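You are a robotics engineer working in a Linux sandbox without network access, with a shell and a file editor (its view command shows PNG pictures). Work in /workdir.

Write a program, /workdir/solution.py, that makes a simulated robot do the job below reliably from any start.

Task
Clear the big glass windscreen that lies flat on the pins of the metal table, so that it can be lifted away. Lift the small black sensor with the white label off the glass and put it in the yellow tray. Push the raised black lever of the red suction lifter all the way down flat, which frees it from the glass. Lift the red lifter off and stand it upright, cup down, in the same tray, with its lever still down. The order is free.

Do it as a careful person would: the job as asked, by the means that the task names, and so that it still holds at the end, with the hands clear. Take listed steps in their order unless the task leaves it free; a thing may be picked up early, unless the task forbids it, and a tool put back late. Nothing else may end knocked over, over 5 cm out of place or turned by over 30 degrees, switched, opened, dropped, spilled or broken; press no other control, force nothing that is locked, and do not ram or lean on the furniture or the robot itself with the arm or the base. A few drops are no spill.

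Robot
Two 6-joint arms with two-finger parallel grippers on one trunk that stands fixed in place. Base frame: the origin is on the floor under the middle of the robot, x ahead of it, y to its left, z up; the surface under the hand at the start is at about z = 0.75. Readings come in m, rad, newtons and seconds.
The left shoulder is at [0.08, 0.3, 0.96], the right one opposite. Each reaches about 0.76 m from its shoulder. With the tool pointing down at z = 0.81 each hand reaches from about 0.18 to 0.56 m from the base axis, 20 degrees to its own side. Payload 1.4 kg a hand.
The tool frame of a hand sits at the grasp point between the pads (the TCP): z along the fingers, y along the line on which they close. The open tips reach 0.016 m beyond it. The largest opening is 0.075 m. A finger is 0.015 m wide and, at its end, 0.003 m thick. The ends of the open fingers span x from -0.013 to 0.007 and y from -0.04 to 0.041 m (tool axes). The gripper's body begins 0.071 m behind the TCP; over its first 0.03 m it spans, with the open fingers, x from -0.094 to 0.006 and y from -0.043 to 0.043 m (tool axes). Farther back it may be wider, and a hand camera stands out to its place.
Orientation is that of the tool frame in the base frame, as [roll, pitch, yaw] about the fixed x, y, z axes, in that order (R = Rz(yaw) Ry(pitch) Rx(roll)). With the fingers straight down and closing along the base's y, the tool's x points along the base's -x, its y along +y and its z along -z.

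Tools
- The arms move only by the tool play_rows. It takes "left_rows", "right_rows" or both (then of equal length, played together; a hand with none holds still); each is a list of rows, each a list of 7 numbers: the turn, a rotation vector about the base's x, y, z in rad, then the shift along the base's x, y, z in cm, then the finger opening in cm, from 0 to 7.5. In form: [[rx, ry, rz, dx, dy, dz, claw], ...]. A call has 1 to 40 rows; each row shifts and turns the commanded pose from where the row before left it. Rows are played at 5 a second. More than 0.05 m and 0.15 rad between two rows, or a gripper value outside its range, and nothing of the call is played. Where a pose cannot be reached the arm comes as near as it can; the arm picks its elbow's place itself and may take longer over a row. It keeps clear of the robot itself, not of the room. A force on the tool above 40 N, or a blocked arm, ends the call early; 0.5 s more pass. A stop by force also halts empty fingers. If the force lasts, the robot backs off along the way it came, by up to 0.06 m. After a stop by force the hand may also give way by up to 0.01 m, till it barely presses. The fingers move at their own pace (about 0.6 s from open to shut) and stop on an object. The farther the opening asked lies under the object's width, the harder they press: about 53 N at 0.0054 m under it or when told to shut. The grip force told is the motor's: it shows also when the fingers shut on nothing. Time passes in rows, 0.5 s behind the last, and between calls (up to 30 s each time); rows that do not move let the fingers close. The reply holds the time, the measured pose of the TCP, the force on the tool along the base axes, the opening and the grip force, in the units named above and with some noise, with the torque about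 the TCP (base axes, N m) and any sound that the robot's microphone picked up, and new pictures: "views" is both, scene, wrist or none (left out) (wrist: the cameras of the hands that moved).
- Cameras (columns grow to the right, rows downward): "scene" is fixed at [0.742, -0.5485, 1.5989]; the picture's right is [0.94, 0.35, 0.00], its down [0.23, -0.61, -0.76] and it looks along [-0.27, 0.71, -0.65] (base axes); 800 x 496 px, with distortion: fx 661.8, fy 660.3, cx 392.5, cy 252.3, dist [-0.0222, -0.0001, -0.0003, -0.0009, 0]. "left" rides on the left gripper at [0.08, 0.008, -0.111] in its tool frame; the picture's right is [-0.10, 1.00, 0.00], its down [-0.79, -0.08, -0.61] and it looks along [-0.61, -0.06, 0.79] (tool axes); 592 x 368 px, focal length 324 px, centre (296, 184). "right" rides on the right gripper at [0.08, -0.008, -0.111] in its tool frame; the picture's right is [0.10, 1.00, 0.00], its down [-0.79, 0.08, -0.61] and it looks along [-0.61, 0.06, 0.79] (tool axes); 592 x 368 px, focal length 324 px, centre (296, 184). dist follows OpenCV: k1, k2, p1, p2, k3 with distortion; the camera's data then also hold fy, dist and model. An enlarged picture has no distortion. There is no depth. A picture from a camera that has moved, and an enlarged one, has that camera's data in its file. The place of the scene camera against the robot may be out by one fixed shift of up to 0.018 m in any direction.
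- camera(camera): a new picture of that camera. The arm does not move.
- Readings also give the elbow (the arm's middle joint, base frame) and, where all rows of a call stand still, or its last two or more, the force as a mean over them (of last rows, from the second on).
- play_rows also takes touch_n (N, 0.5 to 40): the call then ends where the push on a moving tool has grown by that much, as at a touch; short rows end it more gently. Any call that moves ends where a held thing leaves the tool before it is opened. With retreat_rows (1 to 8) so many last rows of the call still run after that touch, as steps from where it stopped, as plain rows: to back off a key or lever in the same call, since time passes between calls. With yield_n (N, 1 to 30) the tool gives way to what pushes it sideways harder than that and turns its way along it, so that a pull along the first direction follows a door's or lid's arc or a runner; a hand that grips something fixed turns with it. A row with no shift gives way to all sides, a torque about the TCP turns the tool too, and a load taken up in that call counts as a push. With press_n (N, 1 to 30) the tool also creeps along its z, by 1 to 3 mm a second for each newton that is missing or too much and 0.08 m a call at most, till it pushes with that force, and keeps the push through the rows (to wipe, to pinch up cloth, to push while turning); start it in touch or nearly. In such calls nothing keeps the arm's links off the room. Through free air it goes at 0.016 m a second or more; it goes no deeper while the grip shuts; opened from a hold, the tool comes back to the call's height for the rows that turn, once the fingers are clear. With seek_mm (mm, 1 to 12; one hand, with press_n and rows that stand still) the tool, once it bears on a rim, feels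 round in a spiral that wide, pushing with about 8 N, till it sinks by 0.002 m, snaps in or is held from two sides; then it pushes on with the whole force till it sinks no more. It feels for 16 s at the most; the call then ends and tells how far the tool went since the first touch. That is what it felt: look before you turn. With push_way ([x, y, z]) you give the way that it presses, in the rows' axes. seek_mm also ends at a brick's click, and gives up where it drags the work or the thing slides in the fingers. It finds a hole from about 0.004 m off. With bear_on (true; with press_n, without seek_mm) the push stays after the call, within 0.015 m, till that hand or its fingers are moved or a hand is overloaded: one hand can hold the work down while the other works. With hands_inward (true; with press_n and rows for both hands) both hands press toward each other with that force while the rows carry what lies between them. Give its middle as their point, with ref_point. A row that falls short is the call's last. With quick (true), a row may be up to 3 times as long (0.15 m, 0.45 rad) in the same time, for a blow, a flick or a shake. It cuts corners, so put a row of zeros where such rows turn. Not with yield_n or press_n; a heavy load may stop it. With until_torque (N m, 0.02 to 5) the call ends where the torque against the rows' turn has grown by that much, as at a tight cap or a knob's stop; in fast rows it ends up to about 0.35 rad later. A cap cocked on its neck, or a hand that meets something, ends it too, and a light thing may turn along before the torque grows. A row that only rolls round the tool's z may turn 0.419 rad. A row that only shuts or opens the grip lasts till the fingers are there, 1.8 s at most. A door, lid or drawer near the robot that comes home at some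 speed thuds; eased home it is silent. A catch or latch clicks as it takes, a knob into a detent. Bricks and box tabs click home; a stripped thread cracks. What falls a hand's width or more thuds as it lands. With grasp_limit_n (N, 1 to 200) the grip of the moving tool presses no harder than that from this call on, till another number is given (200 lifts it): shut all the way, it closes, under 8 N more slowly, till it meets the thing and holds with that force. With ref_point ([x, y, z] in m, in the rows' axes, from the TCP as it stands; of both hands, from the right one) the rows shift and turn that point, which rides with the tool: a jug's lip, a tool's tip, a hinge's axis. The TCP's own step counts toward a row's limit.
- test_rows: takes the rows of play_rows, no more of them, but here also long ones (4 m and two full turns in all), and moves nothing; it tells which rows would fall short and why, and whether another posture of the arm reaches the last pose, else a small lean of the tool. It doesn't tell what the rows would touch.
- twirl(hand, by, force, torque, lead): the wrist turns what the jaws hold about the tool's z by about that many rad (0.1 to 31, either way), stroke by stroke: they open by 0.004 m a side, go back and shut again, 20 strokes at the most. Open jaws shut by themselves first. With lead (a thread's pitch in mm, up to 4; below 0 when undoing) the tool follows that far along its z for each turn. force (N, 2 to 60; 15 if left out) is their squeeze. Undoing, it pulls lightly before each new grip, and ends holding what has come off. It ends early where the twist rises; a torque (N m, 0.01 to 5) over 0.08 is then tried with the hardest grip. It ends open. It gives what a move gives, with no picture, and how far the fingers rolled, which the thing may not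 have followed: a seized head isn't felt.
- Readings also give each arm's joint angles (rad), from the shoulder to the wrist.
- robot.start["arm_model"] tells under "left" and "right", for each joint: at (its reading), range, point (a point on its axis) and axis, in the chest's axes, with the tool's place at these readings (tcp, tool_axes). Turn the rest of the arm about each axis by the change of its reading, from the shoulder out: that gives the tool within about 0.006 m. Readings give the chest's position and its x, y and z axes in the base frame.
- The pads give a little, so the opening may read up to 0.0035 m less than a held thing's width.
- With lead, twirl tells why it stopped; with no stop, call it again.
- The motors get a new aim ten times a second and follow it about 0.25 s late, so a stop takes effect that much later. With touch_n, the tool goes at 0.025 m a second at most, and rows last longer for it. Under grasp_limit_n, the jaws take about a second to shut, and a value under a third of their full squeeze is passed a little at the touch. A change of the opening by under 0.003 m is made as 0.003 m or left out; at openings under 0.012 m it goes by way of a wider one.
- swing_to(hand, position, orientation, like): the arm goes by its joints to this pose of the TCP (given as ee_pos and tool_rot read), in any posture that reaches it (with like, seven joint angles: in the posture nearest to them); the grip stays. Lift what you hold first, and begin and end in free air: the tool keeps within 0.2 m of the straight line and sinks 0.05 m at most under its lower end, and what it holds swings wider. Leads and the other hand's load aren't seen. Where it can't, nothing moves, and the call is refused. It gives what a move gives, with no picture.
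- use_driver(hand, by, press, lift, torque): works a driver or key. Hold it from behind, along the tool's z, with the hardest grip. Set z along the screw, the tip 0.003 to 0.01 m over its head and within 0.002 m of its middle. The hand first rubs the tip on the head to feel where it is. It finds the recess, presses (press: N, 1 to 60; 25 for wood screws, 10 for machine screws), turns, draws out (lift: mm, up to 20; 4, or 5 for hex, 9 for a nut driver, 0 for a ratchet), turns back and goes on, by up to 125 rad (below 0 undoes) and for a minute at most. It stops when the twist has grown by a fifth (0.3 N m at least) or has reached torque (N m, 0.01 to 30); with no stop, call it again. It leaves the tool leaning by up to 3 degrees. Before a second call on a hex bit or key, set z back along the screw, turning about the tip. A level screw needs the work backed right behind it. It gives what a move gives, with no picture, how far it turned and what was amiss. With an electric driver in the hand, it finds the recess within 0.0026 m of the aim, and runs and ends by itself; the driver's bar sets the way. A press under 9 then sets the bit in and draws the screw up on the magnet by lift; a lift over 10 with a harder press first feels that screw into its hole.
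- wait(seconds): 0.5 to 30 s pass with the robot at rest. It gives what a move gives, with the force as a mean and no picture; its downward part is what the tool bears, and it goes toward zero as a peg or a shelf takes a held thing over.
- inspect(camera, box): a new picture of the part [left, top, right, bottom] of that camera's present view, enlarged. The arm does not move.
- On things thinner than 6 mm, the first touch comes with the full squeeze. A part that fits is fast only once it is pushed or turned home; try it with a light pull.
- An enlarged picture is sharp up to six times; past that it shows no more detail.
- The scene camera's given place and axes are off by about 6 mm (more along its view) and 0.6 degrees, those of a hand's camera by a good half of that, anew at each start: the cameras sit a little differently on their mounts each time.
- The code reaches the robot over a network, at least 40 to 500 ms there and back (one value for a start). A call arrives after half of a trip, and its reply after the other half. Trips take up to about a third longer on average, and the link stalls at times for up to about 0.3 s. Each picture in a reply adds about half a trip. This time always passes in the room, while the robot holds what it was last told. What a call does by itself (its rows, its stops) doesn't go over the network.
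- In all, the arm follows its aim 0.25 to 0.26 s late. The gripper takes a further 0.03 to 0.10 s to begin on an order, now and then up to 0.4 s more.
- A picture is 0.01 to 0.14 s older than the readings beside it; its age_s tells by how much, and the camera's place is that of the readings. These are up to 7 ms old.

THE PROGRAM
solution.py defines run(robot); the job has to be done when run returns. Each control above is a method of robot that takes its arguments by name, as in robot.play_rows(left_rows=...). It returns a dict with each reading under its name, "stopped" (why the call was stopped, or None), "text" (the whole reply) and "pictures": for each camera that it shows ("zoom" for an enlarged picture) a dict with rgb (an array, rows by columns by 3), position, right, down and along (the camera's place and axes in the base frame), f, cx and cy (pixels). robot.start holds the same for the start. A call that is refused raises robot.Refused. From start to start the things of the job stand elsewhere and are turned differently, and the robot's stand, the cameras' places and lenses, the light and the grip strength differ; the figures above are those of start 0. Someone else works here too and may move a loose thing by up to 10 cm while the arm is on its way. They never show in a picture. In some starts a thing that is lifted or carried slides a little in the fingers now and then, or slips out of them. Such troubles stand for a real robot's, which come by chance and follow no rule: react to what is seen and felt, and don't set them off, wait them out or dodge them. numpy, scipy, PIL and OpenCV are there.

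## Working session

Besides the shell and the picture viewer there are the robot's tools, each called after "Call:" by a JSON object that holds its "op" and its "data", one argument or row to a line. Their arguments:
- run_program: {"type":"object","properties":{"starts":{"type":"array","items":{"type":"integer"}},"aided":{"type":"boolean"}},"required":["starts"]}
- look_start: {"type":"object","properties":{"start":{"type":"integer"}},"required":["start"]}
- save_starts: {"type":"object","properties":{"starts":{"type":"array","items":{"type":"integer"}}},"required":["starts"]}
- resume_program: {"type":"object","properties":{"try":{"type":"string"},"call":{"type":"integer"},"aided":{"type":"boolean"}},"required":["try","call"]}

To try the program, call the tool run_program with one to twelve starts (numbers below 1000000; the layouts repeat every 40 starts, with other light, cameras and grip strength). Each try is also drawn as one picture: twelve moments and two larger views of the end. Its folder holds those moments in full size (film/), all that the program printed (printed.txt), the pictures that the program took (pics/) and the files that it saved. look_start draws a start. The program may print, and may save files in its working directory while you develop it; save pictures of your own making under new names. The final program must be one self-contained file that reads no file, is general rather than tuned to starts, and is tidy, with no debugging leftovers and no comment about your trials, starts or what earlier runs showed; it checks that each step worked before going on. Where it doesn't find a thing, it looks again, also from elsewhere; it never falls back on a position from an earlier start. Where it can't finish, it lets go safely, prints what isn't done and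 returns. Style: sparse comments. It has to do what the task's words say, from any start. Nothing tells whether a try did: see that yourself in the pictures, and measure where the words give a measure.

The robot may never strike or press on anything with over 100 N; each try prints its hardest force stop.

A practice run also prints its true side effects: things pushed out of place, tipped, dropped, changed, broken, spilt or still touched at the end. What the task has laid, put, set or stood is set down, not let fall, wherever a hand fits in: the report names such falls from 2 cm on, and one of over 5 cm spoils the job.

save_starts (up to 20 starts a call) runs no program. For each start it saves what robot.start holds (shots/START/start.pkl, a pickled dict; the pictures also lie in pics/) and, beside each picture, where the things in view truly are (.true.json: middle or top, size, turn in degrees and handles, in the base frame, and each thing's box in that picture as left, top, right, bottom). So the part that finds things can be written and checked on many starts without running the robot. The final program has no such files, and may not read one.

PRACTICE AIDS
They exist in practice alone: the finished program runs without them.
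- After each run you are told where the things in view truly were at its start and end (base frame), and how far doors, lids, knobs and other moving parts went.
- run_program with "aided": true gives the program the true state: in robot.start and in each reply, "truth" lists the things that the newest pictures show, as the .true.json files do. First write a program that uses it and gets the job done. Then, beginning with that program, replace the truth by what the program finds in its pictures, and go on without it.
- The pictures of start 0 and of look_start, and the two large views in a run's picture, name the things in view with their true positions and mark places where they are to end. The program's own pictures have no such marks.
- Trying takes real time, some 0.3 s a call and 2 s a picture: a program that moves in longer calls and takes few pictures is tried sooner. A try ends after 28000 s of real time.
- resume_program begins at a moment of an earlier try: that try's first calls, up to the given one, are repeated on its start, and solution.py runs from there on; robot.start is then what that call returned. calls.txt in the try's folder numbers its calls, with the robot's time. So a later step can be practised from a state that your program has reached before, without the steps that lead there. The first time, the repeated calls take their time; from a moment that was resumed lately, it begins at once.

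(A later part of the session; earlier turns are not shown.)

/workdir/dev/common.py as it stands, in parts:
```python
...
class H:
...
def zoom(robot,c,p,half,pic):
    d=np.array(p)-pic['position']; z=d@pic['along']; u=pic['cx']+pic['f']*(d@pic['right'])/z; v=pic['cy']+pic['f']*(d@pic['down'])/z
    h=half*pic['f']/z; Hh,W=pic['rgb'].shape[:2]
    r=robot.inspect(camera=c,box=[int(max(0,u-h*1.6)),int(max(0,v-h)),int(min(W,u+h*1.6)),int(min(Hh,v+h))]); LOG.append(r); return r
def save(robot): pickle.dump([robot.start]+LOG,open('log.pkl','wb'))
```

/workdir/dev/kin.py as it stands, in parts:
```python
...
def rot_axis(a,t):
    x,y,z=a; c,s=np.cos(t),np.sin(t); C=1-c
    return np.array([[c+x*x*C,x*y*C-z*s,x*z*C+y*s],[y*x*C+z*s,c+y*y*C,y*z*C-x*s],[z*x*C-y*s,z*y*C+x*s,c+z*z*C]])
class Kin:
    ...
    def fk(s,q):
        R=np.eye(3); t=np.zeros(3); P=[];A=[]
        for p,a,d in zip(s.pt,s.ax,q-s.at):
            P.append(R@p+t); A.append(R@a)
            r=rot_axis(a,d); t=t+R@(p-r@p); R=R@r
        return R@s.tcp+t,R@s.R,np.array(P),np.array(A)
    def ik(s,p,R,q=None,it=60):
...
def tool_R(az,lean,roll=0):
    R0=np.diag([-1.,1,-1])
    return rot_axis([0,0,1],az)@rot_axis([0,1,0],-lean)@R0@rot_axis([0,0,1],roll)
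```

View /workdir/dev/m.png

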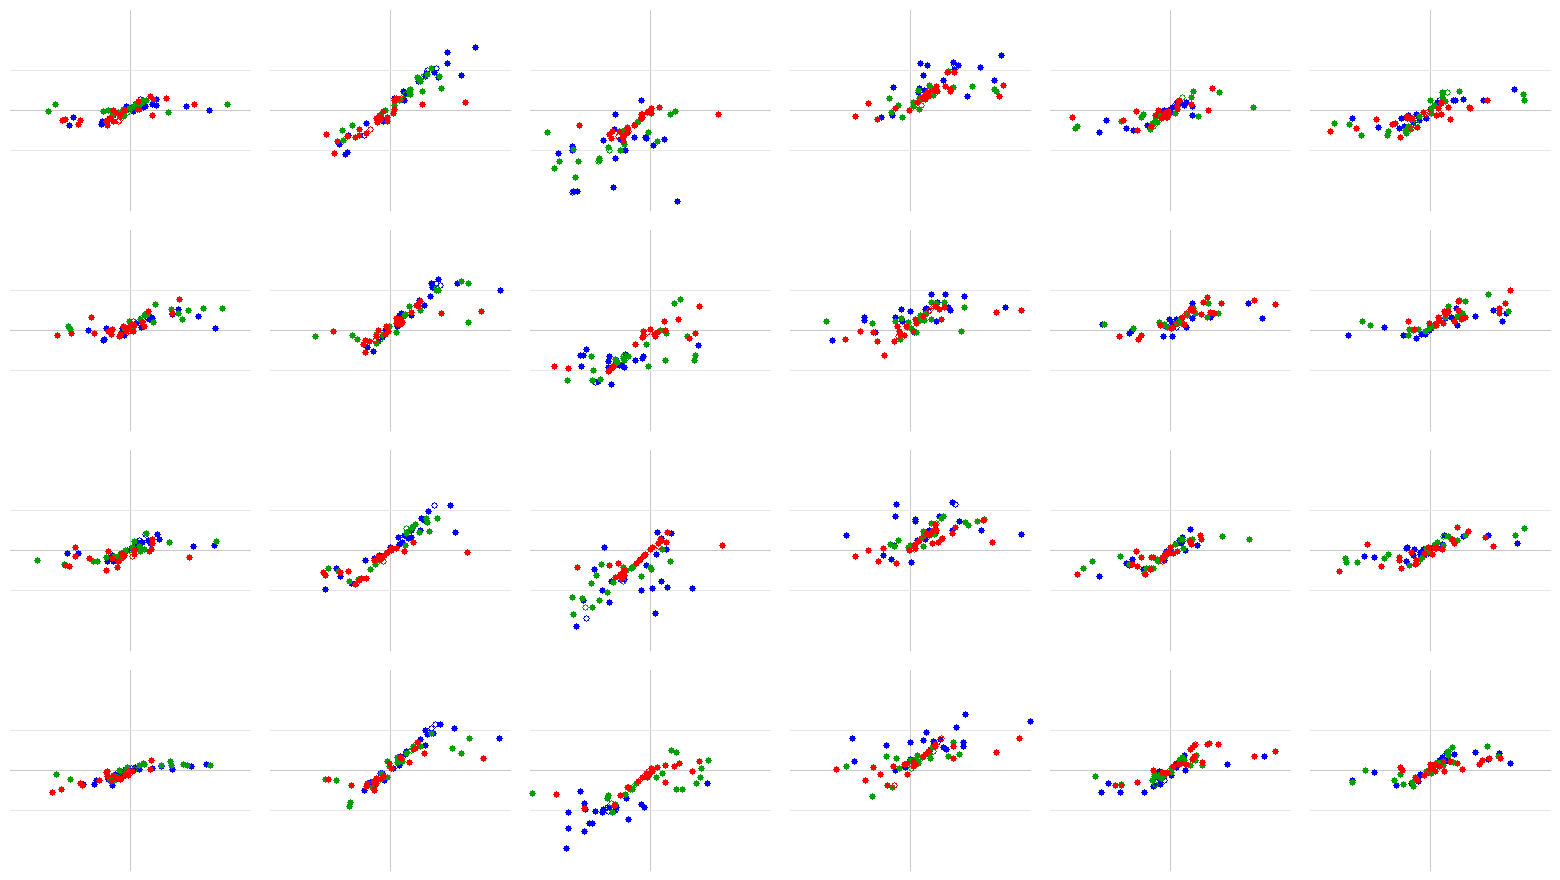

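```bash
cd /workdir; cat > dev/e5.py <<'E'
CAL={'right':([0.89,0.79,-0.97,-2.73,-0.74,0.28],[-7.2,-9.6,0.3]),'left':([0.6,1.3,-2,7.58,1.1,-0.28],[24,3.4,-8])}
class G:
    def __init__(s,robot,side):
        s.h=H(robot,side); s.K=Kin(robot.start,side); s.dq=np.radians(CAL[side][0]); s.sh=np.array(CAL[side][1])/1000; s.side=side; s.q=s.K.at.copy(); s.off=np.zeros(3)
    def true(s,r):
        return (lambda f:(f[0]+s.sh,f[1]))(s.K.fk(np.array(r[s.side+'_joint angles'])[J]+s.dq))
    def go(s,pt,R,loc=(0,0,0),fix=0,tag='',**kw):
        p=np.array(pt)-R@loc
        for i in range(fix+1):
            q,e=s.K.ik(p+s.off-s.sh,R,s.q); s.q=q
            c,M,_,_=s.K.fk(q-s.dq); r=s.h.go(c,M,**kw)
            a,A=s.true(r); err=a+A@loc-pt
            if i<fix:
                if np.linalg.norm(err)<0.002: break
                s.off-=err*0.8
        if tag:
            T={t['name']:t for t in r['truth']}
            print(tag,'err',(1000*err).round(0),'ik %.3f'%e,'F',r[s.side+'_force'],'w',r[s.side+'_gripper_width'],r['stopped'] or '',T['red lifter lever']['now'],T['suction lifter']['centre'],T['rain sensor']['centre'],T['rain sensor']['yaw'],[l for l in r['text'].split('\n') if not l.startswith(('left','right','time','chest'))])
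        return r
def run(robot):
    D=np.radians; sc=robot.start['pictures']['scene']
    L=G(robot,'left'); Rr=G(robot,'right')
    for g in(L,Rr):
        g.h.go([0.38,g.h.p[1],1.0],tool_R(0,D(5))); g.h.go([0.42,g.h.p[1],1.14],tool_R(0,D(45)))
    R=tool_R(D(19),D(72),D(-90)); tip=np.array([-0.002,0.012,0.015])
    if (R@tip)[2]>(R@(tip*[1,-1,1]))[2]: tip[1]*=-1
    S=np.array([0.784,-0.043,0.991]); u=np.array([np.cos(D(20)),np.sin(D(20)),0])
    Rr.go(S-0.15*u+[0,0,.1],R,tip,claw=2.0)
    Rr.go(S-0.012*u+[0,0,.03],R,tip,fix=3,tag='hover',views='wrist')
    for dz in(0.01,-0.005,-0.02): Rr.go(S-0.012*u+[0,0,dz],R,tip,tag='down',step=0.005)
    zoom(robot,'scene',S-0.04*u+[0,0,.02],0.07,sc)
    for k in(0.03,0.06,0.09,0.11): Rr.go(S-(0.012+k)*u+[0,0,-0.02],R,tip,tag='drag',step=0.005,views='scene')
    zoom(robot,'scene',S-0.14*u+[0,0,.02],0.07,sc)
    Rr.go(S-0.12*u+[0,0,.06],R,tip,tag='up',views='scene'); Rr.off*=0
    Rr.go([0.45,-0.3,1.15],tool_R(0,D(50)))
    RL=rot_axis([1,0,0],-D(5.8)); pL=np.array([0.72,0.1011,0.9568]); W=lambda *v:pL+RL@v
    R=RL@tool_R(D(-15),D(60),D(90)); tip=np.array([-0.002,0,0.015])
    L.go(W(-0.1,0.02,0.17),R,tip,claw=0)
    L.go(W(-0.030,0,0.115),R,tip,fix=3,tag='hover',views='wrist')
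    for x,z in((-.030,.095),(-.034,.08),(-.040,.065),(-.046,.05),(-.05,.035),(-.05,.02),(-.05,.005),(-.05,-.01)):
        L.go(W(x,0,z),R,tip,tag='push%.3f'%z,step=0.005,views='scene')
    zoom(robot,'scene',W(-0.03,0,0.05),0.07,sc)
    L.go(W(-0.08,0,0.08),R,tip,tag='off',views='both')
    zoom(robot,'scene',W(-0.03,0,0.05),0.07,sc)
    B=W(0,0,0.0858); loc=np.array([-0.003,0,-0.002])
    z=R[:,2]; y=np.cross(z,RL[:,1]); y/=np.linalg.norm(y); y*=np.sign(y@R[:,1]); R=np.c_[np.cross(y,z),y,z]
    L.go(B-0.06*z,R,loc,claw=4.8,fix=2,tag='pre',views='wrist')
    L.go(B,R,loc,fix=3,tag='at',views='wrist',step=0.01)
    L.go(B,R,loc,claw=0,tag='grip',still=3,views='both')
    zoom(robot,'scene',W(-0.02,0,0.06),0.07,sc)
    L.go(B+[0,0,.03],R,loc,tag='lift',step=0.005,views='both')
    L.go(B+[-0.03,0,.07],R,loc,tag='lift',step=0.01,views='both')
    save(robot)
E
cat dev/kin.py dev/common.py dev/e5.py > solution.py
```

```text
(no output)
```

Call:
{"op": "run_program", "data": {
  "starts": [0],
  "aided": true
}}

```text
start 0: the program ran to its end; ended at 72 s after 43 calls; force stops 0; side effects: lifter is still touched; picture: runs/008_start0/film.png
truly, at the start (base frame, m): rain sensor middle [0.784, -0.043, 0.98], turned 12.0 degrees; kit tray top [0.369, 0.077, 0.754], turned -63.0 degrees; red lifter lever middle [0.704, 0.106, 1.014], turned to 51.9 degrees (shut 0.0, open 52.0); suction lifter middle [0.72, 0.106, 1.005], turned -90.0 degrees; near stop roller middle [0.594, -0.19, 0.901], turned to 0.0 degrees (shut 0.0, open 360.0); kit tray middle [0.369, 0.077, 0.767], turned -63.0 degrees; far stop roller middle [0.594, -0.56, 0.901], turned to 0.0 degrees (shut 0.0, open 360.0)
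truly, at the end (base frame, m): rain sensor middle [0.786, -0.042, 0.979], turned 13.0 degrees; kit tray top [0.369, 0.077, 0.754], turned -63.0 degrees; red lifter lever middle [0.658, 0.109, 1.011], turned to -0.0 degrees (shut 0.0, open 52.0); suction lifter middle [0.686, 0.11, 1.019], turned -90.0 degrees; near stop roller middle [0.594, -0.19, 0.901], turned to 0.0 degrees (shut 0.0, open 360.0); glass feeler middle [0.84, 0.42, 0.88], slid to 0.0108 (shut 0.0, open 0.025); kit tray middle [0.369, 0.077, 0.767], turned -63.0 degrees
truly, parts that move: red lifter lever turns from 0 (shut) to 52 (open) degrees: 51.9 at the start, -0 to 51.9 on the way, -0 at the end; near stop roller turns from 0 (shut) to 360 (open) degrees: 0 at the start, 0 to 0 on the way, 0 at the end; far stop roller turns from 0 (shut) to 360 (open) degrees: 0 at the start, 0 to 0 on the way, 0 at the end; glass feeler slides from 0 (shut) to 25 (open) mm: 10.8 at the start, 10.8 to 10.8 on the way, 10.8 at the end
.979] 13.0 ['stops so far: 1']
drag err [44. 16. 62.] ik 0.309 F [-3.7, -2.0, 5.8] w 0.0202  51.9 [0.72, 0.106, 1.005] [0.786, -0.042, 0.979] 13.0 ['stops so far: 1']
drag err [64. 24. 84.] ik 0.270 F [-3.0, -0.3, 5.1] w 0.0199  51.9 [0.72, 0.106, 1.005] [0.786, -0.042, 0.979] 13.0 ['stops so far: 1']
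up err [ 15.   3. -71.] ik 0.373 F [14.7, 5.2, 2.4] w 0.0202  51.9 [0.72, 0.106, 1.005] [0.786, -0.042, 0.979] 13.0 ['stops so far: 1']
hover err [ 0. -0.  1.] ik 0.000 F [-11.0, 4.6, -5.0] w 0.0  51.9 [0.72, 0.106, 1.005] [0.786, -0.042, 0.979] 13.0 ['stops so far: 1']
push0.095 err [2. 1. 3.] ik 0.000 F [1.5, -0.6, 2.2] w 0.0  51.9 [0.72, 0.106, 1.005] [0.786, -0.042, 0.979] 13.0 ['stops so far: 1']
push0.080 err [ 8. -1. 16.] ik 0.000 F [5.6, -1.6, 3.8] w 0.0  51.1 [0.72, 0.106, 1.005] [0.786, -0.042, 0.979] 13.0 ['stops so far: 1']
push0.065 err [12. -0. 29.] ik 0.000 F [4.4, -1.9, 4.6] w 0.0  49.3 [0.72, 0.106, 1.005] [0.786, -0.042, 0.979] 13.0 ['stops so far: 1']
push0.050 err [14.  1. 40.] ik 0.000 F [4.1, -1.6, 3.3] w 0.0  45.1 [0.72, 0.106, 1.005] [0.786, -0.042, 0.979] 13.0 ['stops so far: 1']
push0.035 err [ 7. -1. 21.] ik 0.000 F [-2.1, 1.5, 1.9] w 0.0  16.4 [0.72, 0.106, 1.005] [0.786, -0.042, 0.979] 13.0 ['stops so far: 1']
push0.020 err [ 6. -0. 18.] ik 0.000 F [-0.7, 0.4, 2.6] w 0.0  -0.0 [0.72, 0.106, 1.005] [0.786, -0.042, 0.979] 13.0 ['heard: click', 'stops so far: 1']
push0.005 err [ 9.  0. 32.] ik 0.000 F [-2.2, 0.7, 4.3] w 0.0  -0.0 [0.72, 0.106, 1.005] [0.786, -0.042, 0.979] 13.0 ['stops so far: 1']
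push-0.010 err [13. -1. 45.] ik 0.000 F [-1.7, 0.5, 5.4] w 0.0  -0.0 [0.72, 0.106, 1.005] [0.786, -0.042, 0.979] 13.0 ['stops so far: 1']
off err [  3.  -1. -12.] ik 0.000 F [0.6, 0.6, -1.8] w 0.0  -0.0 [0.72, 0.105, 1.005] [0.786, -0.042, 0.979] 13.0 ['stops so far: 1']
pre err [-0.  0.  0.] ik 0.000 F [2.4, -1.2, 2.6] w 0.0485  -0.0 [0.72, 0.105, 1.005] [0.786, -0.042, 0.979] 13.0 ['stops so far: 1']
at err [-0. -1. -0.] ik 0.000 F [-8.7, 3.0, -3.4] w 0.0485  -0.0 [0.72, 0.105, 1.005] [0.786, -0.042, 0.979] 13.0 ['stops so far: 1']
grip err [ 1. -0.  1.] ik 0.000 F [-8.3, 2.2, 0.3] w 0.0214  -0.0 [0.72, 0.106, 1.005] [0.786, -0.042, 0.979] 13.0 ['stops so far: 1']
lift err [ -1.  -1. -23.] ik 0.000 F [1.3, -1.1, -2.6] w 0.0214  -0.0 [0.715, 0.107, 1.008] [0.786, -0.042, 0.979] 13.0 ['stops so far: 1']
lift err [  1.  -1. -52.] ik 0.000 F [13.1, -5.7, 0.5] w 0.0214  -0.0 [0.687, 0.11, 1.018] [0.786, -0.042, 0.979] 13.0 ['stops so far: 1']
```

```bash
cd /workdir; ls; ls dev runs; cat dev/kin.py; cat dev/common.py
```

```text
dev
pics
runs
shots
solution.py
start0
dev:
c_006_start0_05.png
c_006_start0_06.png
c_006_start0_07.png
c_006_start0_08.png
c_006_start0_09.png
c_006_start0_10.png
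c_006_start0_11.png
c_006_start0_12.png
c_006_start0_13.png
c_006_start0_14.png
c_006_start0_15.png
c_006_start0_16.png
c_006_start0_17.png
c_006_start0_18.png
c_006_start0_19.png
c_006_start0_20.png
c_006_start0_21.png
c_006_start0_22.png
c_006_start0_23.png
c_006_start0_24.png
c_006_start0_25.png
c_006_start0_26.png
c_006_start0_27.png
c_006_start0_28.png
c_006_start0_29.png
c_006_start0_30.png
c_006_start0_31.png
c_006_start0_32.png
c_006_start0_33.png
c_006_start0_34.png
c_006_start0_35.png
c_006_start0_36.png
c_006_start0_37.png
c_006_start0_38.png
c_006_start0_39.png
c_006_start0_40.png
c_006_start0_41.png
c_006_start0_42.png
c_006_start0_43.png
c_006_start0_44.png
c_006_start0_45.png
c_006_start0_46.png
c_006_start0_47.png
c_006_start0_48.png
c_006_start5_05.png
c_006_start5_06.png
c_006_start5_07.png
c_006_start5_08.png
c_006_start5_09.png
c_006_start5_10.png
c_006_start5_11.png
c_006_start5_12.png
c_006_start5_13.png
c_006_start5_14.png
c_006_start5_15.png
c_006_start5_16.png
c_006_start5_17.png
c_006_start5_18.png
c_006_start5_19.png
c_006_start5_20.png
c_006_start5_21.png
c_006_start5_22.png
c_006_start5_23.png
c_006_start5_24.png
c_006_start5_25.png
c_006_start5_26.png
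c_006_start5_27.png
c_006_start5_28.png
c_006_start5_29.png
c_006_start5_30.png
c_006_start5_31.png
c_006_start5_32.png
c_006_start5_33.png
c_006_start5_34.png
c_006_start5_35.png
c_006_start5_36.png
c_006_start5_37.png
c_006_start5_38.png
c_006_start5_39.png
c_006_start5_40.png
c_006_start5_41.png
c_006_start5_42.png
c_006_start5_43.png
c_006_start5_44.png
c_006_start5_45.png
c_006_start5_46.png
c_006_start5_47.png
c_006_start5_48.png
cal.pkl
cal1.py
cal2.py
cal3.py
cal4.py
cal5.py
common.py
e1.py
e2.py
e3.py
e4.py
e5.py
env0.py
envguess.py
fitshape.py
fr.py
kin.py
m.png
m2.png
mont.py
o0.png
o1.png
o2.png
o3.png
o4.png
sheet0.png
sheet1.png
sheet2.png
sheet3.png
t1.py
tab.py
tips0.py
tips1.py
truth.py
vis.py

runs:
002_start1
004_start0
005_start0
006_start0
006_start5
007_start0
007_start21
008_start0
import numpy as np
from scipy.spatial.transform import Rotation as Rot
J=[0,1,3,4,5,6]
def rv(v): return Rot.from_rotvec(v).as_matrix()
def rot_axis(a,t):
    x,y,z=a; c,s=np.cos(t),np.sin(t); C=1-c
    return np.array([[c+x*x*C,x*y*C-z*s,x*z*C+y*s],[y*x*C+z*s,c+y*y*C,y*z*C-x*s],[z*x*C-y*s,z*y*C+x*s,c+z*z*C]])
class Kin:
    def __init__(s,start,side):
        m=start['arm_model'][side]; c=np.array(start['chest position'])
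        s.at=np.array(m['at'])[J]; s.lim=np.array(m['range'])[J]
        s.pt=np.array(m['point'])[J]+c; s.ax=np.array(m['axis'])[J]; s.ax/=np.linalg.norm(s.ax,axis=1)[:,None]
        s.tcp=np.array(m['tcp'])+c; s.R=Rot.from_matrix(np.array(m['tool_axes']).T).as_matrix()
    def fk(s,q):
        R=np.eye(3); t=np.zeros(3); P=[];A=[]
        for p,a,d in zip(s.pt,s.ax,q-s.at):
            P.append(R@p+t); A.append(R@a)
            r=rot_axis(a,d); t=t+R@(p-r@p); R=R@r
        return R@s.tcp+t,R@s.R,np.array(P),np.array(A)
    def ik(s,p,R,q=None,it=60):
        q=s.at.copy() if q is None else q.copy()
        for i in range(it):
            x,M,P,A=s.fk(q)
            e=np.r_[p-x,0.2*Rot.from_matrix(R@M.T).as_rotvec()]
            if np.linalg.norm(e)<1e-4: break
            Jm=np.vstack([np.cross(A,x-P).T,0.2*A.T])
            dq=Jm.T@np.linalg.solve(Jm@Jm.T+1e-4*np.eye(6),e)
            dq*=min(1,0.4/np.abs(dq).max())
            lo=s.lim[:,0].copy(); lo[2]=0.26
            q=np.clip(q+dq,lo,s.lim[:,1])
        return q,np.linalg.norm(e)
def tool_R(az,lean,roll=0):
    R0=np.diag([-1.,1,-1])
    return rot_axis([0,0,1],az)@rot_axis([0,1,0],-lean)@R0@rot_axis([0,0,1],roll)
import pickle
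np.set_printoptions(precision=4,suppress=True,linewidth=200)
LOG=[]; LOUD=False
def pose(r,s): return np.array(r[s+'_ee_pos']),Rot.from_euler('xyz',r[s+'_tool_rot']).as_matrix()
class H:
    def __init__(s,robot,side):
        s.r=robot; s.side=side; s.last=robot.start; s.p,s.R=pose(robot.start,side); s.claw=min(7.5,100*robot.start[side+'_gripper_width'])
    def go(s,p=None,R=None,claw=None,step=0.03,turn=0.1,still=1,**kw):
        p=s.p if p is None else np.array(p); R=s.R if R is None else R
        if claw is not None: s.claw=claw
        w=Rot.from_matrix(R@s.R.T).as_rotvec(); d=p-s.p
        n=max(1,int(np.ceil(max(np.linalg.norm(d)/step,np.linalg.norm(w)/turn))))
        rows=[[*(w/n),*(100*d/n),s.claw]]*n+[[0]*6+[s.claw]]*still
        rows=[[float(x) for x in r] for r in rows]
        for i in range(0,len(rows),40):
            r=s.r.play_rows(**{s.side+'_rows':rows[i:i+40]},**kw)
            LOG.append(r)
            if r['stopped']: break
        s.p,s.R=p,R; s.last=r
        a,M=pose(r,s.side)
        if LOUD: print(s.side,'t',r['time_s'],'cmd',p,'err',a-p,'rerr',np.degrees(Rot.from_matrix(M@R.T).as_rotvec()).round(1),'F',r[s.side+'_force'],'w',r[s.side+'_gripper_width'],'stop',r['stopped'])
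        return r
def snap(robot,c):
    r=robot.camera(camera=c); LOG.append(r); return r
def zoom(robot,c,p,half,pic):
    d=np.array(p)-pic['position']; z=d@pic['along']; u=pic['cx']+pic['f']*(d@pic['right'])/z; v=pic['cy']+pic['f']*(d@pic['down'])/z
    h=half*pic['f']/z; Hh,W=pic['rgb'].shape[:2]
    r=robot.inspect(camera=c,box=[int(max(0,u-h*1.6)),int(max(0,v-h)),int(min(W,u+h*1.6)),int(min(Hh,v+h))]); LOG.append(r); return r
def save(robot): pickle.dump([robot.start]+LOG,open('log.pkl','wb'))
```

```bash
cd /workdir; cat dev/vis.py; cat dev/truth.py; cat dev/mont.py; cat dev/e5.py
```

```text
import cv2
from scipy.optimize import least_squares
class Cam:
    def __init__(s,pic):
        s.rgb=np.asarray(pic['rgb']); s.h,s.w=s.rgb.shape[:2]
        s.p=np.array(pic['position'],float)
        s.R=Rot.from_matrix(np.array([pic['right'],pic['down'],pic['along']],float).T).as_matrix()
        s.f=float(pic['f']); s.K=np.array([[s.f,0,pic['cx']],[0,pic.get('fy',s.f),pic['cy']],[0,0,1.]])
        s.dist=np.array(pic.get('dist',np.zeros(5)),float)
    def flat(s,P):
        c=(P-s.p)@s.R
        return s.f*c[...,:2]/np.maximum(c[...,2:],0.01)
    def unbend(s,uv):
        return s.f*cv2.undistortPoints(np.asarray(uv,float).reshape(-1,1,2)+0.5,s.K,s.dist).reshape(-1,2)
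    def pixel(s,P):
        c=(np.reshape(P,(-1,3))-s.p)@s.R; c[:,2]=np.maximum(c[:,2],0.01)
        return cv2.projectPoints(c,np.zeros(3),np.zeros(3),s.K,s.dist)[0].reshape(-1,2)-0.5
def ring(r,z,n=32):
    a=np.arange(n)*2*np.pi/n
    return np.c_[r*np.cos(a),r*np.sin(a),np.full(n,z)]
def box(c,h): return np.array([[x,y,z] for x in(-1,1) for y in(-1,1) for z in(-1,1)])*h+c
def outside(parts,R,p,cam,pts):
    best=np.full(len(pts),1e9)
    for part in parts:
        uv=cam.flat(part@R.T+p)
        h=uv[cv2.convexHull(uv.astype(np.float32),returnPoints=False).ravel()]
        e=np.roll(h,-1,0)-h; n=np.c_[e[:,1],-e[:,0]]/(np.hypot(*e.T)[:,None]+1e-12)
        best=np.minimum(best,(pts@n.T-(h*n).sum(1)).max(1))
    return best
def red_mask(rgb):
    a=cv2.GaussianBlur(rgb.astype(np.float32),(0,0),0.7)
    r,g,b=a[...,0],a[...,1],a[...,2]
    e=r-np.maximum(g,b)
    core=(e>0.45*r)&(r>60)&(g<0.5*r)
    n,l,st,_=cv2.connectedComponentsWithStats(core.astype(np.uint8))
    k=1+np.argmax(st[1:,4]); lev=np.median(e[l==k])
    m=(e>0.5*lev)&(e>0.3*r)
    n,l2,st,_=cv2.connectedComponentsWithStats(m.astype(np.uint8))
    k2=np.bincount(l2[(l==k)&m]).argmax()
    return l2==k2
def edge_points(mask,n=500):
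    m=cv2.resize(cv2.GaussianBlur(mask.astype(np.float32),(0,0),0.7),None,fx=3,fy=3,interpolation=cv2.INTER_LINEAR)>0.5
    cs,_=cv2.findContours(m.astype(np.uint8),cv2.RETR_LIST,cv2.CHAIN_APPROX_NONE)
    p=np.vstack([c[:,0] for c in cs if len(c)>60])/3-1/3
    h,w=mask.shape; p=p[(p[:,0]>1)&(p[:,1]>1)&(p[:,0]<w-2)&(p[:,1]<h-2)]
    return p[::max(1,len(p)//n)]
def draw(img,cam,parts,R,p,col=(0,255,0),k=1):
    for part in parts:
        uv=(cam.pixel(part@R.T+p)+0.5)*k-0.5
        cv2.polylines(img,[(cv2.convexHull(uv.astype(np.float32))*16).astype(np.int32)],True,col,1,cv2.LINE_AA,4)
def lifter_parts():
    dome=np.vstack([ring(.0562,.0054),ring(.0546,.0132),ring(.0346,.0198),ring(0.012,.026)])
    bar=np.vstack([ring(.0106,-.0554,20),ring(.0106,.0554,20)])[:,[0,2,1]]+[0,0,.0858]
    return [dome,bar]+[box([0,k*.0482,0.05],[.0062,.0059,0.036]) for k in(-1,1)]
LIFTER=lifter_parts()
def slab(hx,hy,r,z0,z1):
    a=np.radians(np.arange(5)*22.5); o=[]
    for k,(sx,sy) in enumerate(((1,1),(-1,1),(-1,-1),(1,-1))):
        o.append(np.c_[sx*(hx-r)+r*np.cos(a+k*np.pi/2),sy*(hy-r)+r*np.sin(a+k*np.pi/2)])
    o=np.vstack(o)
    return np.vstack([np.c_[o,np.full(len(o),z)] for z in(z0,z1)])
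TRAY=[slab(.1,.08,.008,0,.035)]
def yellow_mask(rgb):
    a=cv2.GaussianBlur(rgb.astype(np.float32),(0,0),0.7)
    r,g,b=a[...,0],a[...,1],a[...,2]
    m=(b<0.5*g)&(g>0.55*r)&(g<0.98*r)&(r>40)
    n,l,st,_=cv2.connectedComponentsWithStats(m.astype(np.uint8))
    if n<2: return m
    m=l==1+np.argmax(st[1:,4])
    from scipy.ndimage import binary_fill_holes
    return binary_fill_holes(m)
def render(cam,parts,R,p,pad=0,k=1):
    im=np.zeros((int(cam.h*k)+2*pad,int(cam.w*k)+2*pad),np.uint8)
    for part in parts:
        uv=np.clip(cam.pixel(part@R.T+p)*k+pad,-5000,5000)
        cv2.fillConvexPoly(im,cv2.convexHull(uv.astype(np.int32)),1)
    return im
def fit_wrist(cam,mask,parts,R0,p0,pivot):
    k=0.25; pad=25
    score=np.where(mask,1.,np.where(cam.rgb.max(2)<70,0,-0.7)).astype(np.float32)
    score=cv2.resize(score,None,fx=k,fy=k,interpolation=cv2.INTER_AREA)
    c=cv2.matchTemplate(render(cam,parts,R0,p0,pad,k).astype(np.float32),score,cv2.TM_CCORR)
    v,u=np.unravel_index(c.argmax(),c.shape); shift=(pad-np.array([u,v]))/k
    mid=p0+R0[:,2]*0.03
    pose=lambda x:(rv(x[:3])@R0,rv(x[:3])@(p0-pivot)+pivot+x[3:])
    W=np.r_[[1/0.07]*3,[1/0.008]*3]
    x=least_squares(lambda x:np.r_[cam.flat(rv(x[:3])@(mid-pivot)+pivot+x[3:])-cam.flat(mid)-shift,x*W],np.zeros(6)).x
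    e=cam.unbend(edge_points(mask,300))
    def res(x,sc):
        d=outside(parts,*pose(x),cam,e)/sc
        return np.r_[np.sign(d)*np.sqrt(np.log1p(d*d)),x*W*0.5]
    for sc in(8,3,1):
        o=least_squares(res,x,args=(sc,),x_scale=1/W,max_nfev=30); x=o.x
    d=outside(parts,*pose(x),cam,e)
    return *pose(x),np.mean(np.abs(d)<1.5),o.jac[:-6],x
TIP_OUTLINE=np.array([[-33,38],[-17,18],[-3.2,0.6],[0,0],[2.8,0.8],[6.6,18],[4.5,48]])
def tip_scores(rgb,side):
    g=np.log(cv2.GaussianBlur(rgb.astype(np.float32).mean(2),(0,0),0.8)+12)
    gx,gy=cv2.Sobel(g,-1,1,0)/8,cv2.Sobel(g,-1,0,1)/8
    a=-0.1 if side=='left' else 0.1; turn=np.array([[np.cos(a),-np.sin(a)],[np.sin(a),np.cos(a)]])
    out=[]
    for k in(1,-1):
        line=(TIP_OUTLINE*[k,1])@turn.T; total=0
        for p,q in zip(line[:-1],line[1:]):
            d=(q-p)/np.linalg.norm(q-p); n=k*np.array([d[1],-d[0]])
            e=np.tanh((gx*n[0]+gy*n[1])/0.1).astype(np.float32)
            ker=np.zeros((101,101),np.float32); L=np.linalg.norm(q-p)
            for t in np.linspace(0,1,40):
                u,v=p+t*(q-p)+50; i,j=int(u),int(v); fu,fv=u-i,v-j
                ker[j:j+2,i:i+2]+=np.outer([1-fv,fv],[1-fu,fu])*min(max(L,7),20)/40
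            total=total+cv2.filter2D(e,-1,ker)
        out.append(total)
    return np.array(out)
def tip_peaks(S):
    res=[]
    for s,u0 in zip(S,(210,382)):
        w=cv2.resize(s[115:185,u0-35:u0+35],None,fx=5,fy=5,interpolation=cv2.INTER_CUBIC)
        v,u=np.unravel_index(w.argmax(),w.shape); res.append([u0-35+(u-2)/5,115+(v-2)/5,w.max()])
    return np.array(res)
import json,pickle,os
def load(s):
    d=pickle.load(open(f'/workdir/shots/{s}/start.pkl','rb')); T={}
    for c in ('left','right','scene'):
        for x in json.load(open(f'/workdir/shots/{s}/pics/000_{c}.true.json'))['things']: T[x['name']]={**T.get(x['name'],{}),**x}
    return d,T
STARTS=[s for s in range(40) if s!=7]
def frames(T):
    Y=rot_axis([0,0,1],np.radians(T['suction lifter']['yaw']+90))
    RL=Y@rot_axis([1,0,0],-np.radians(5.8)); pL=np.array(T['suction lifter']['centre'])-RL[:,2]*0.0485
    t=T['kit tray']; RT=rot_axis([0,0,1],np.radians(t['yaw'])); pT=np.array(t.get('centre',t.get('top')))*[1,1,0]+[0,0,.75]
    return Y,RL,pL,RT,pT
import sys
from PIL import Image, ImageDraw
out,cols,w=sys.argv[1],int(sys.argv[2]),int(sys.argv[3]); fs=sys.argv[4:]
ims=[Image.open(f).convert('RGB') for f in fs]
ims=[i.resize((w,int(i.height*w/i.width)),Image.LANCZOS) for i in ims]
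h=max(i.height for i in ims)
M=Image.new('RGB',(w*cols,h*((len(ims)+cols-1)//cols)))
for k,(i,f) in enumerate(zip(ims,fs)):
    ImageDraw.Draw(i).text((3,3),f.split('/')[-1][:-4],fill=(0,255,0),font_size=14); M.paste(i,(w*(k%cols),h*(k//cols)))
M.save(out)
CAL={'right':([0.89,0.79,-0.97,-2.73,-0.74,0.28],[-7.2,-9.6,0.3]),'left':([0.6,1.3,-2,7.58,1.1,-0.28],[24,3.4,-8])}
class G:
    def __init__(s,robot,side):
        s.h=H(robot,side); s.K=Kin(robot.start,side); s.dq=np.radians(CAL[side][0]); s.sh=np.array(CAL[side][1])/1000; s.side=side; s.q=s.K.at.copy(); s.off=np.zeros(3)
    def true(s,r):
        return (lambda f:(f[0]+s.sh,f[1]))(s.K.fk(np.array(r[s.side+'_joint angles'])[J]+s.dq))
    def go(s,pt,R,loc=(0,0,0),fix=0,tag='',**kw):
        p=np.array(pt)-R@loc
        for i in range(fix+1):
            q,e=s.K.ik(p+s.off-s.sh,R,s.q); s.q=q
            c,M,_,_=s.K.fk(q-s.dq); r=s.h.go(c,M,**kw)
            a,A=s.true(r); err=a+A@loc-pt
            if i<fix:
                if np.linalg.norm(err)<0.002: break
                s.off-=err*0.8
        if tag:
            T={t['name']:t for t in r['truth']}
            print(tag,'err',(1000*err).round(0),'ik %.3f'%e,'F',r[s.side+'_force'],'w',r[s.side+'_gripper_width'],r['stopped'] or '',T['red lifter lever']['now'],T['suction lifter']['centre'],T['rain sensor']['centre'],T['rain sensor']['yaw'],[l for l in r['text'].split('\n') if not l.startswith(('left','right','time','chest'))])
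        return r
def run(robot):
    D=np.radians; sc=robot.start['pictures']['scene']
    L=G(robot,'left'); Rr=G(robot,'right')
    for g in(L,Rr):
        g.h.go([0.38,g.h.p[1],1.0],tool_R(0,D(5))); g.h.go([0.42,g.h.p[1],1.14],tool_R(0,D(45)))
    R=tool_R(D(19),D(72),D(-90)); tip=np.array([-0.002,0.012,0.015])
    if (R@tip)[2]>(R@(tip*[1,-1,1]))[2]: tip[1]*=-1
    S=np.array([0.784,-0.043,0.991]); u=np.array([np.cos(D(20)),np.sin(D(20)),0])
    Rr.go(S-0.15*u+[0,0,.1],R,tip,claw=2.0)
    Rr.go(S-0.012*u+[0,0,.03],R,tip,fix=3,tag='hover',views='wrist')
    for dz in(0.01,-0.005,-0.02): Rr.go(S-0.012*u+[0,0,dz],R,tip,tag='down',step=0.005)
    zoom(robot,'scene',S-0.04*u+[0,0,.02],0.07,sc)
    for k in(0.03,0.06,0.09,0.11): Rr.go(S-(0.012+k)*u+[0,0,-0.02],R,tip,tag='drag',step=0.005,views='scene')
    zoom(robot,'scene',S-0.14*u+[0,0,.02],0.07,sc)
    Rr.go(S-0.12*u+[0,0,.06],R,tip,tag='up',views='scene'); Rr.off*=0
    Rr.go([0.45,-0.3,1.15],tool_R(0,D(50)))
    RL=rot_axis([1,0,0],-D(5.8)); pL=np.array([0.72,0.1011,0.9568]); W=lambda *v:pL+RL@v
    R=RL@tool_R(D(-15),D(60),D(90)); tip=np.array([-0.002,0,0.015])
    L.go(W(-0.1,0.02,0.17),R,tip,claw=0)
    L.go(W(-0.030,0,0.115),R,tip,fix=3,tag='hover',views='wrist')
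    for x,z in((-.030,.095),(-.034,.08),(-.040,.065),(-.046,.05),(-.05,.035),(-.05,.02),(-.05,.005),(-.05,-.01)):
        L.go(W(x,0,z),R,tip,tag='push%.3f'%z,step=0.005,views='scene')
    zoom(robot,'scene',W(-0.03,0,0.05),0.07,sc)
    L.go(W(-0.08,0,0.08),R,tip,tag='off',views='both')
    zoom(robot,'scene',W(-0.03,0,0.05),0.07,sc)
    B=W(0,0,0.0858); loc=np.array([-0.003,0,-0.002])
    z=R[:,2]; y=np.cross(z,RL[:,1]); y/=np.linalg.norm(y); y*=np.sign(y@R[:,1]); R=np.c_[np.cross(y,z),y,z]
    L.go(B-0.06*z,R,loc,claw=4.8,fix=2,tag='pre',views='wrist')
    L.go(B,R,loc,fix=3,tag='at',views='wrist',step=0.01)
    L.go(B,R,loc,claw=0,tag='grip',still=3,views='both')
    zoom(robot,'scene',W(-0.02,0,0.06),0.07,sc)
    L.go(B+[0,0,.03],R,loc,tag='lift',step=0.005,views='both')
    L.go(B+[-0.03,0,.07],R,loc,tag='lift',step=0.01,views='both')
    save(robot)
```

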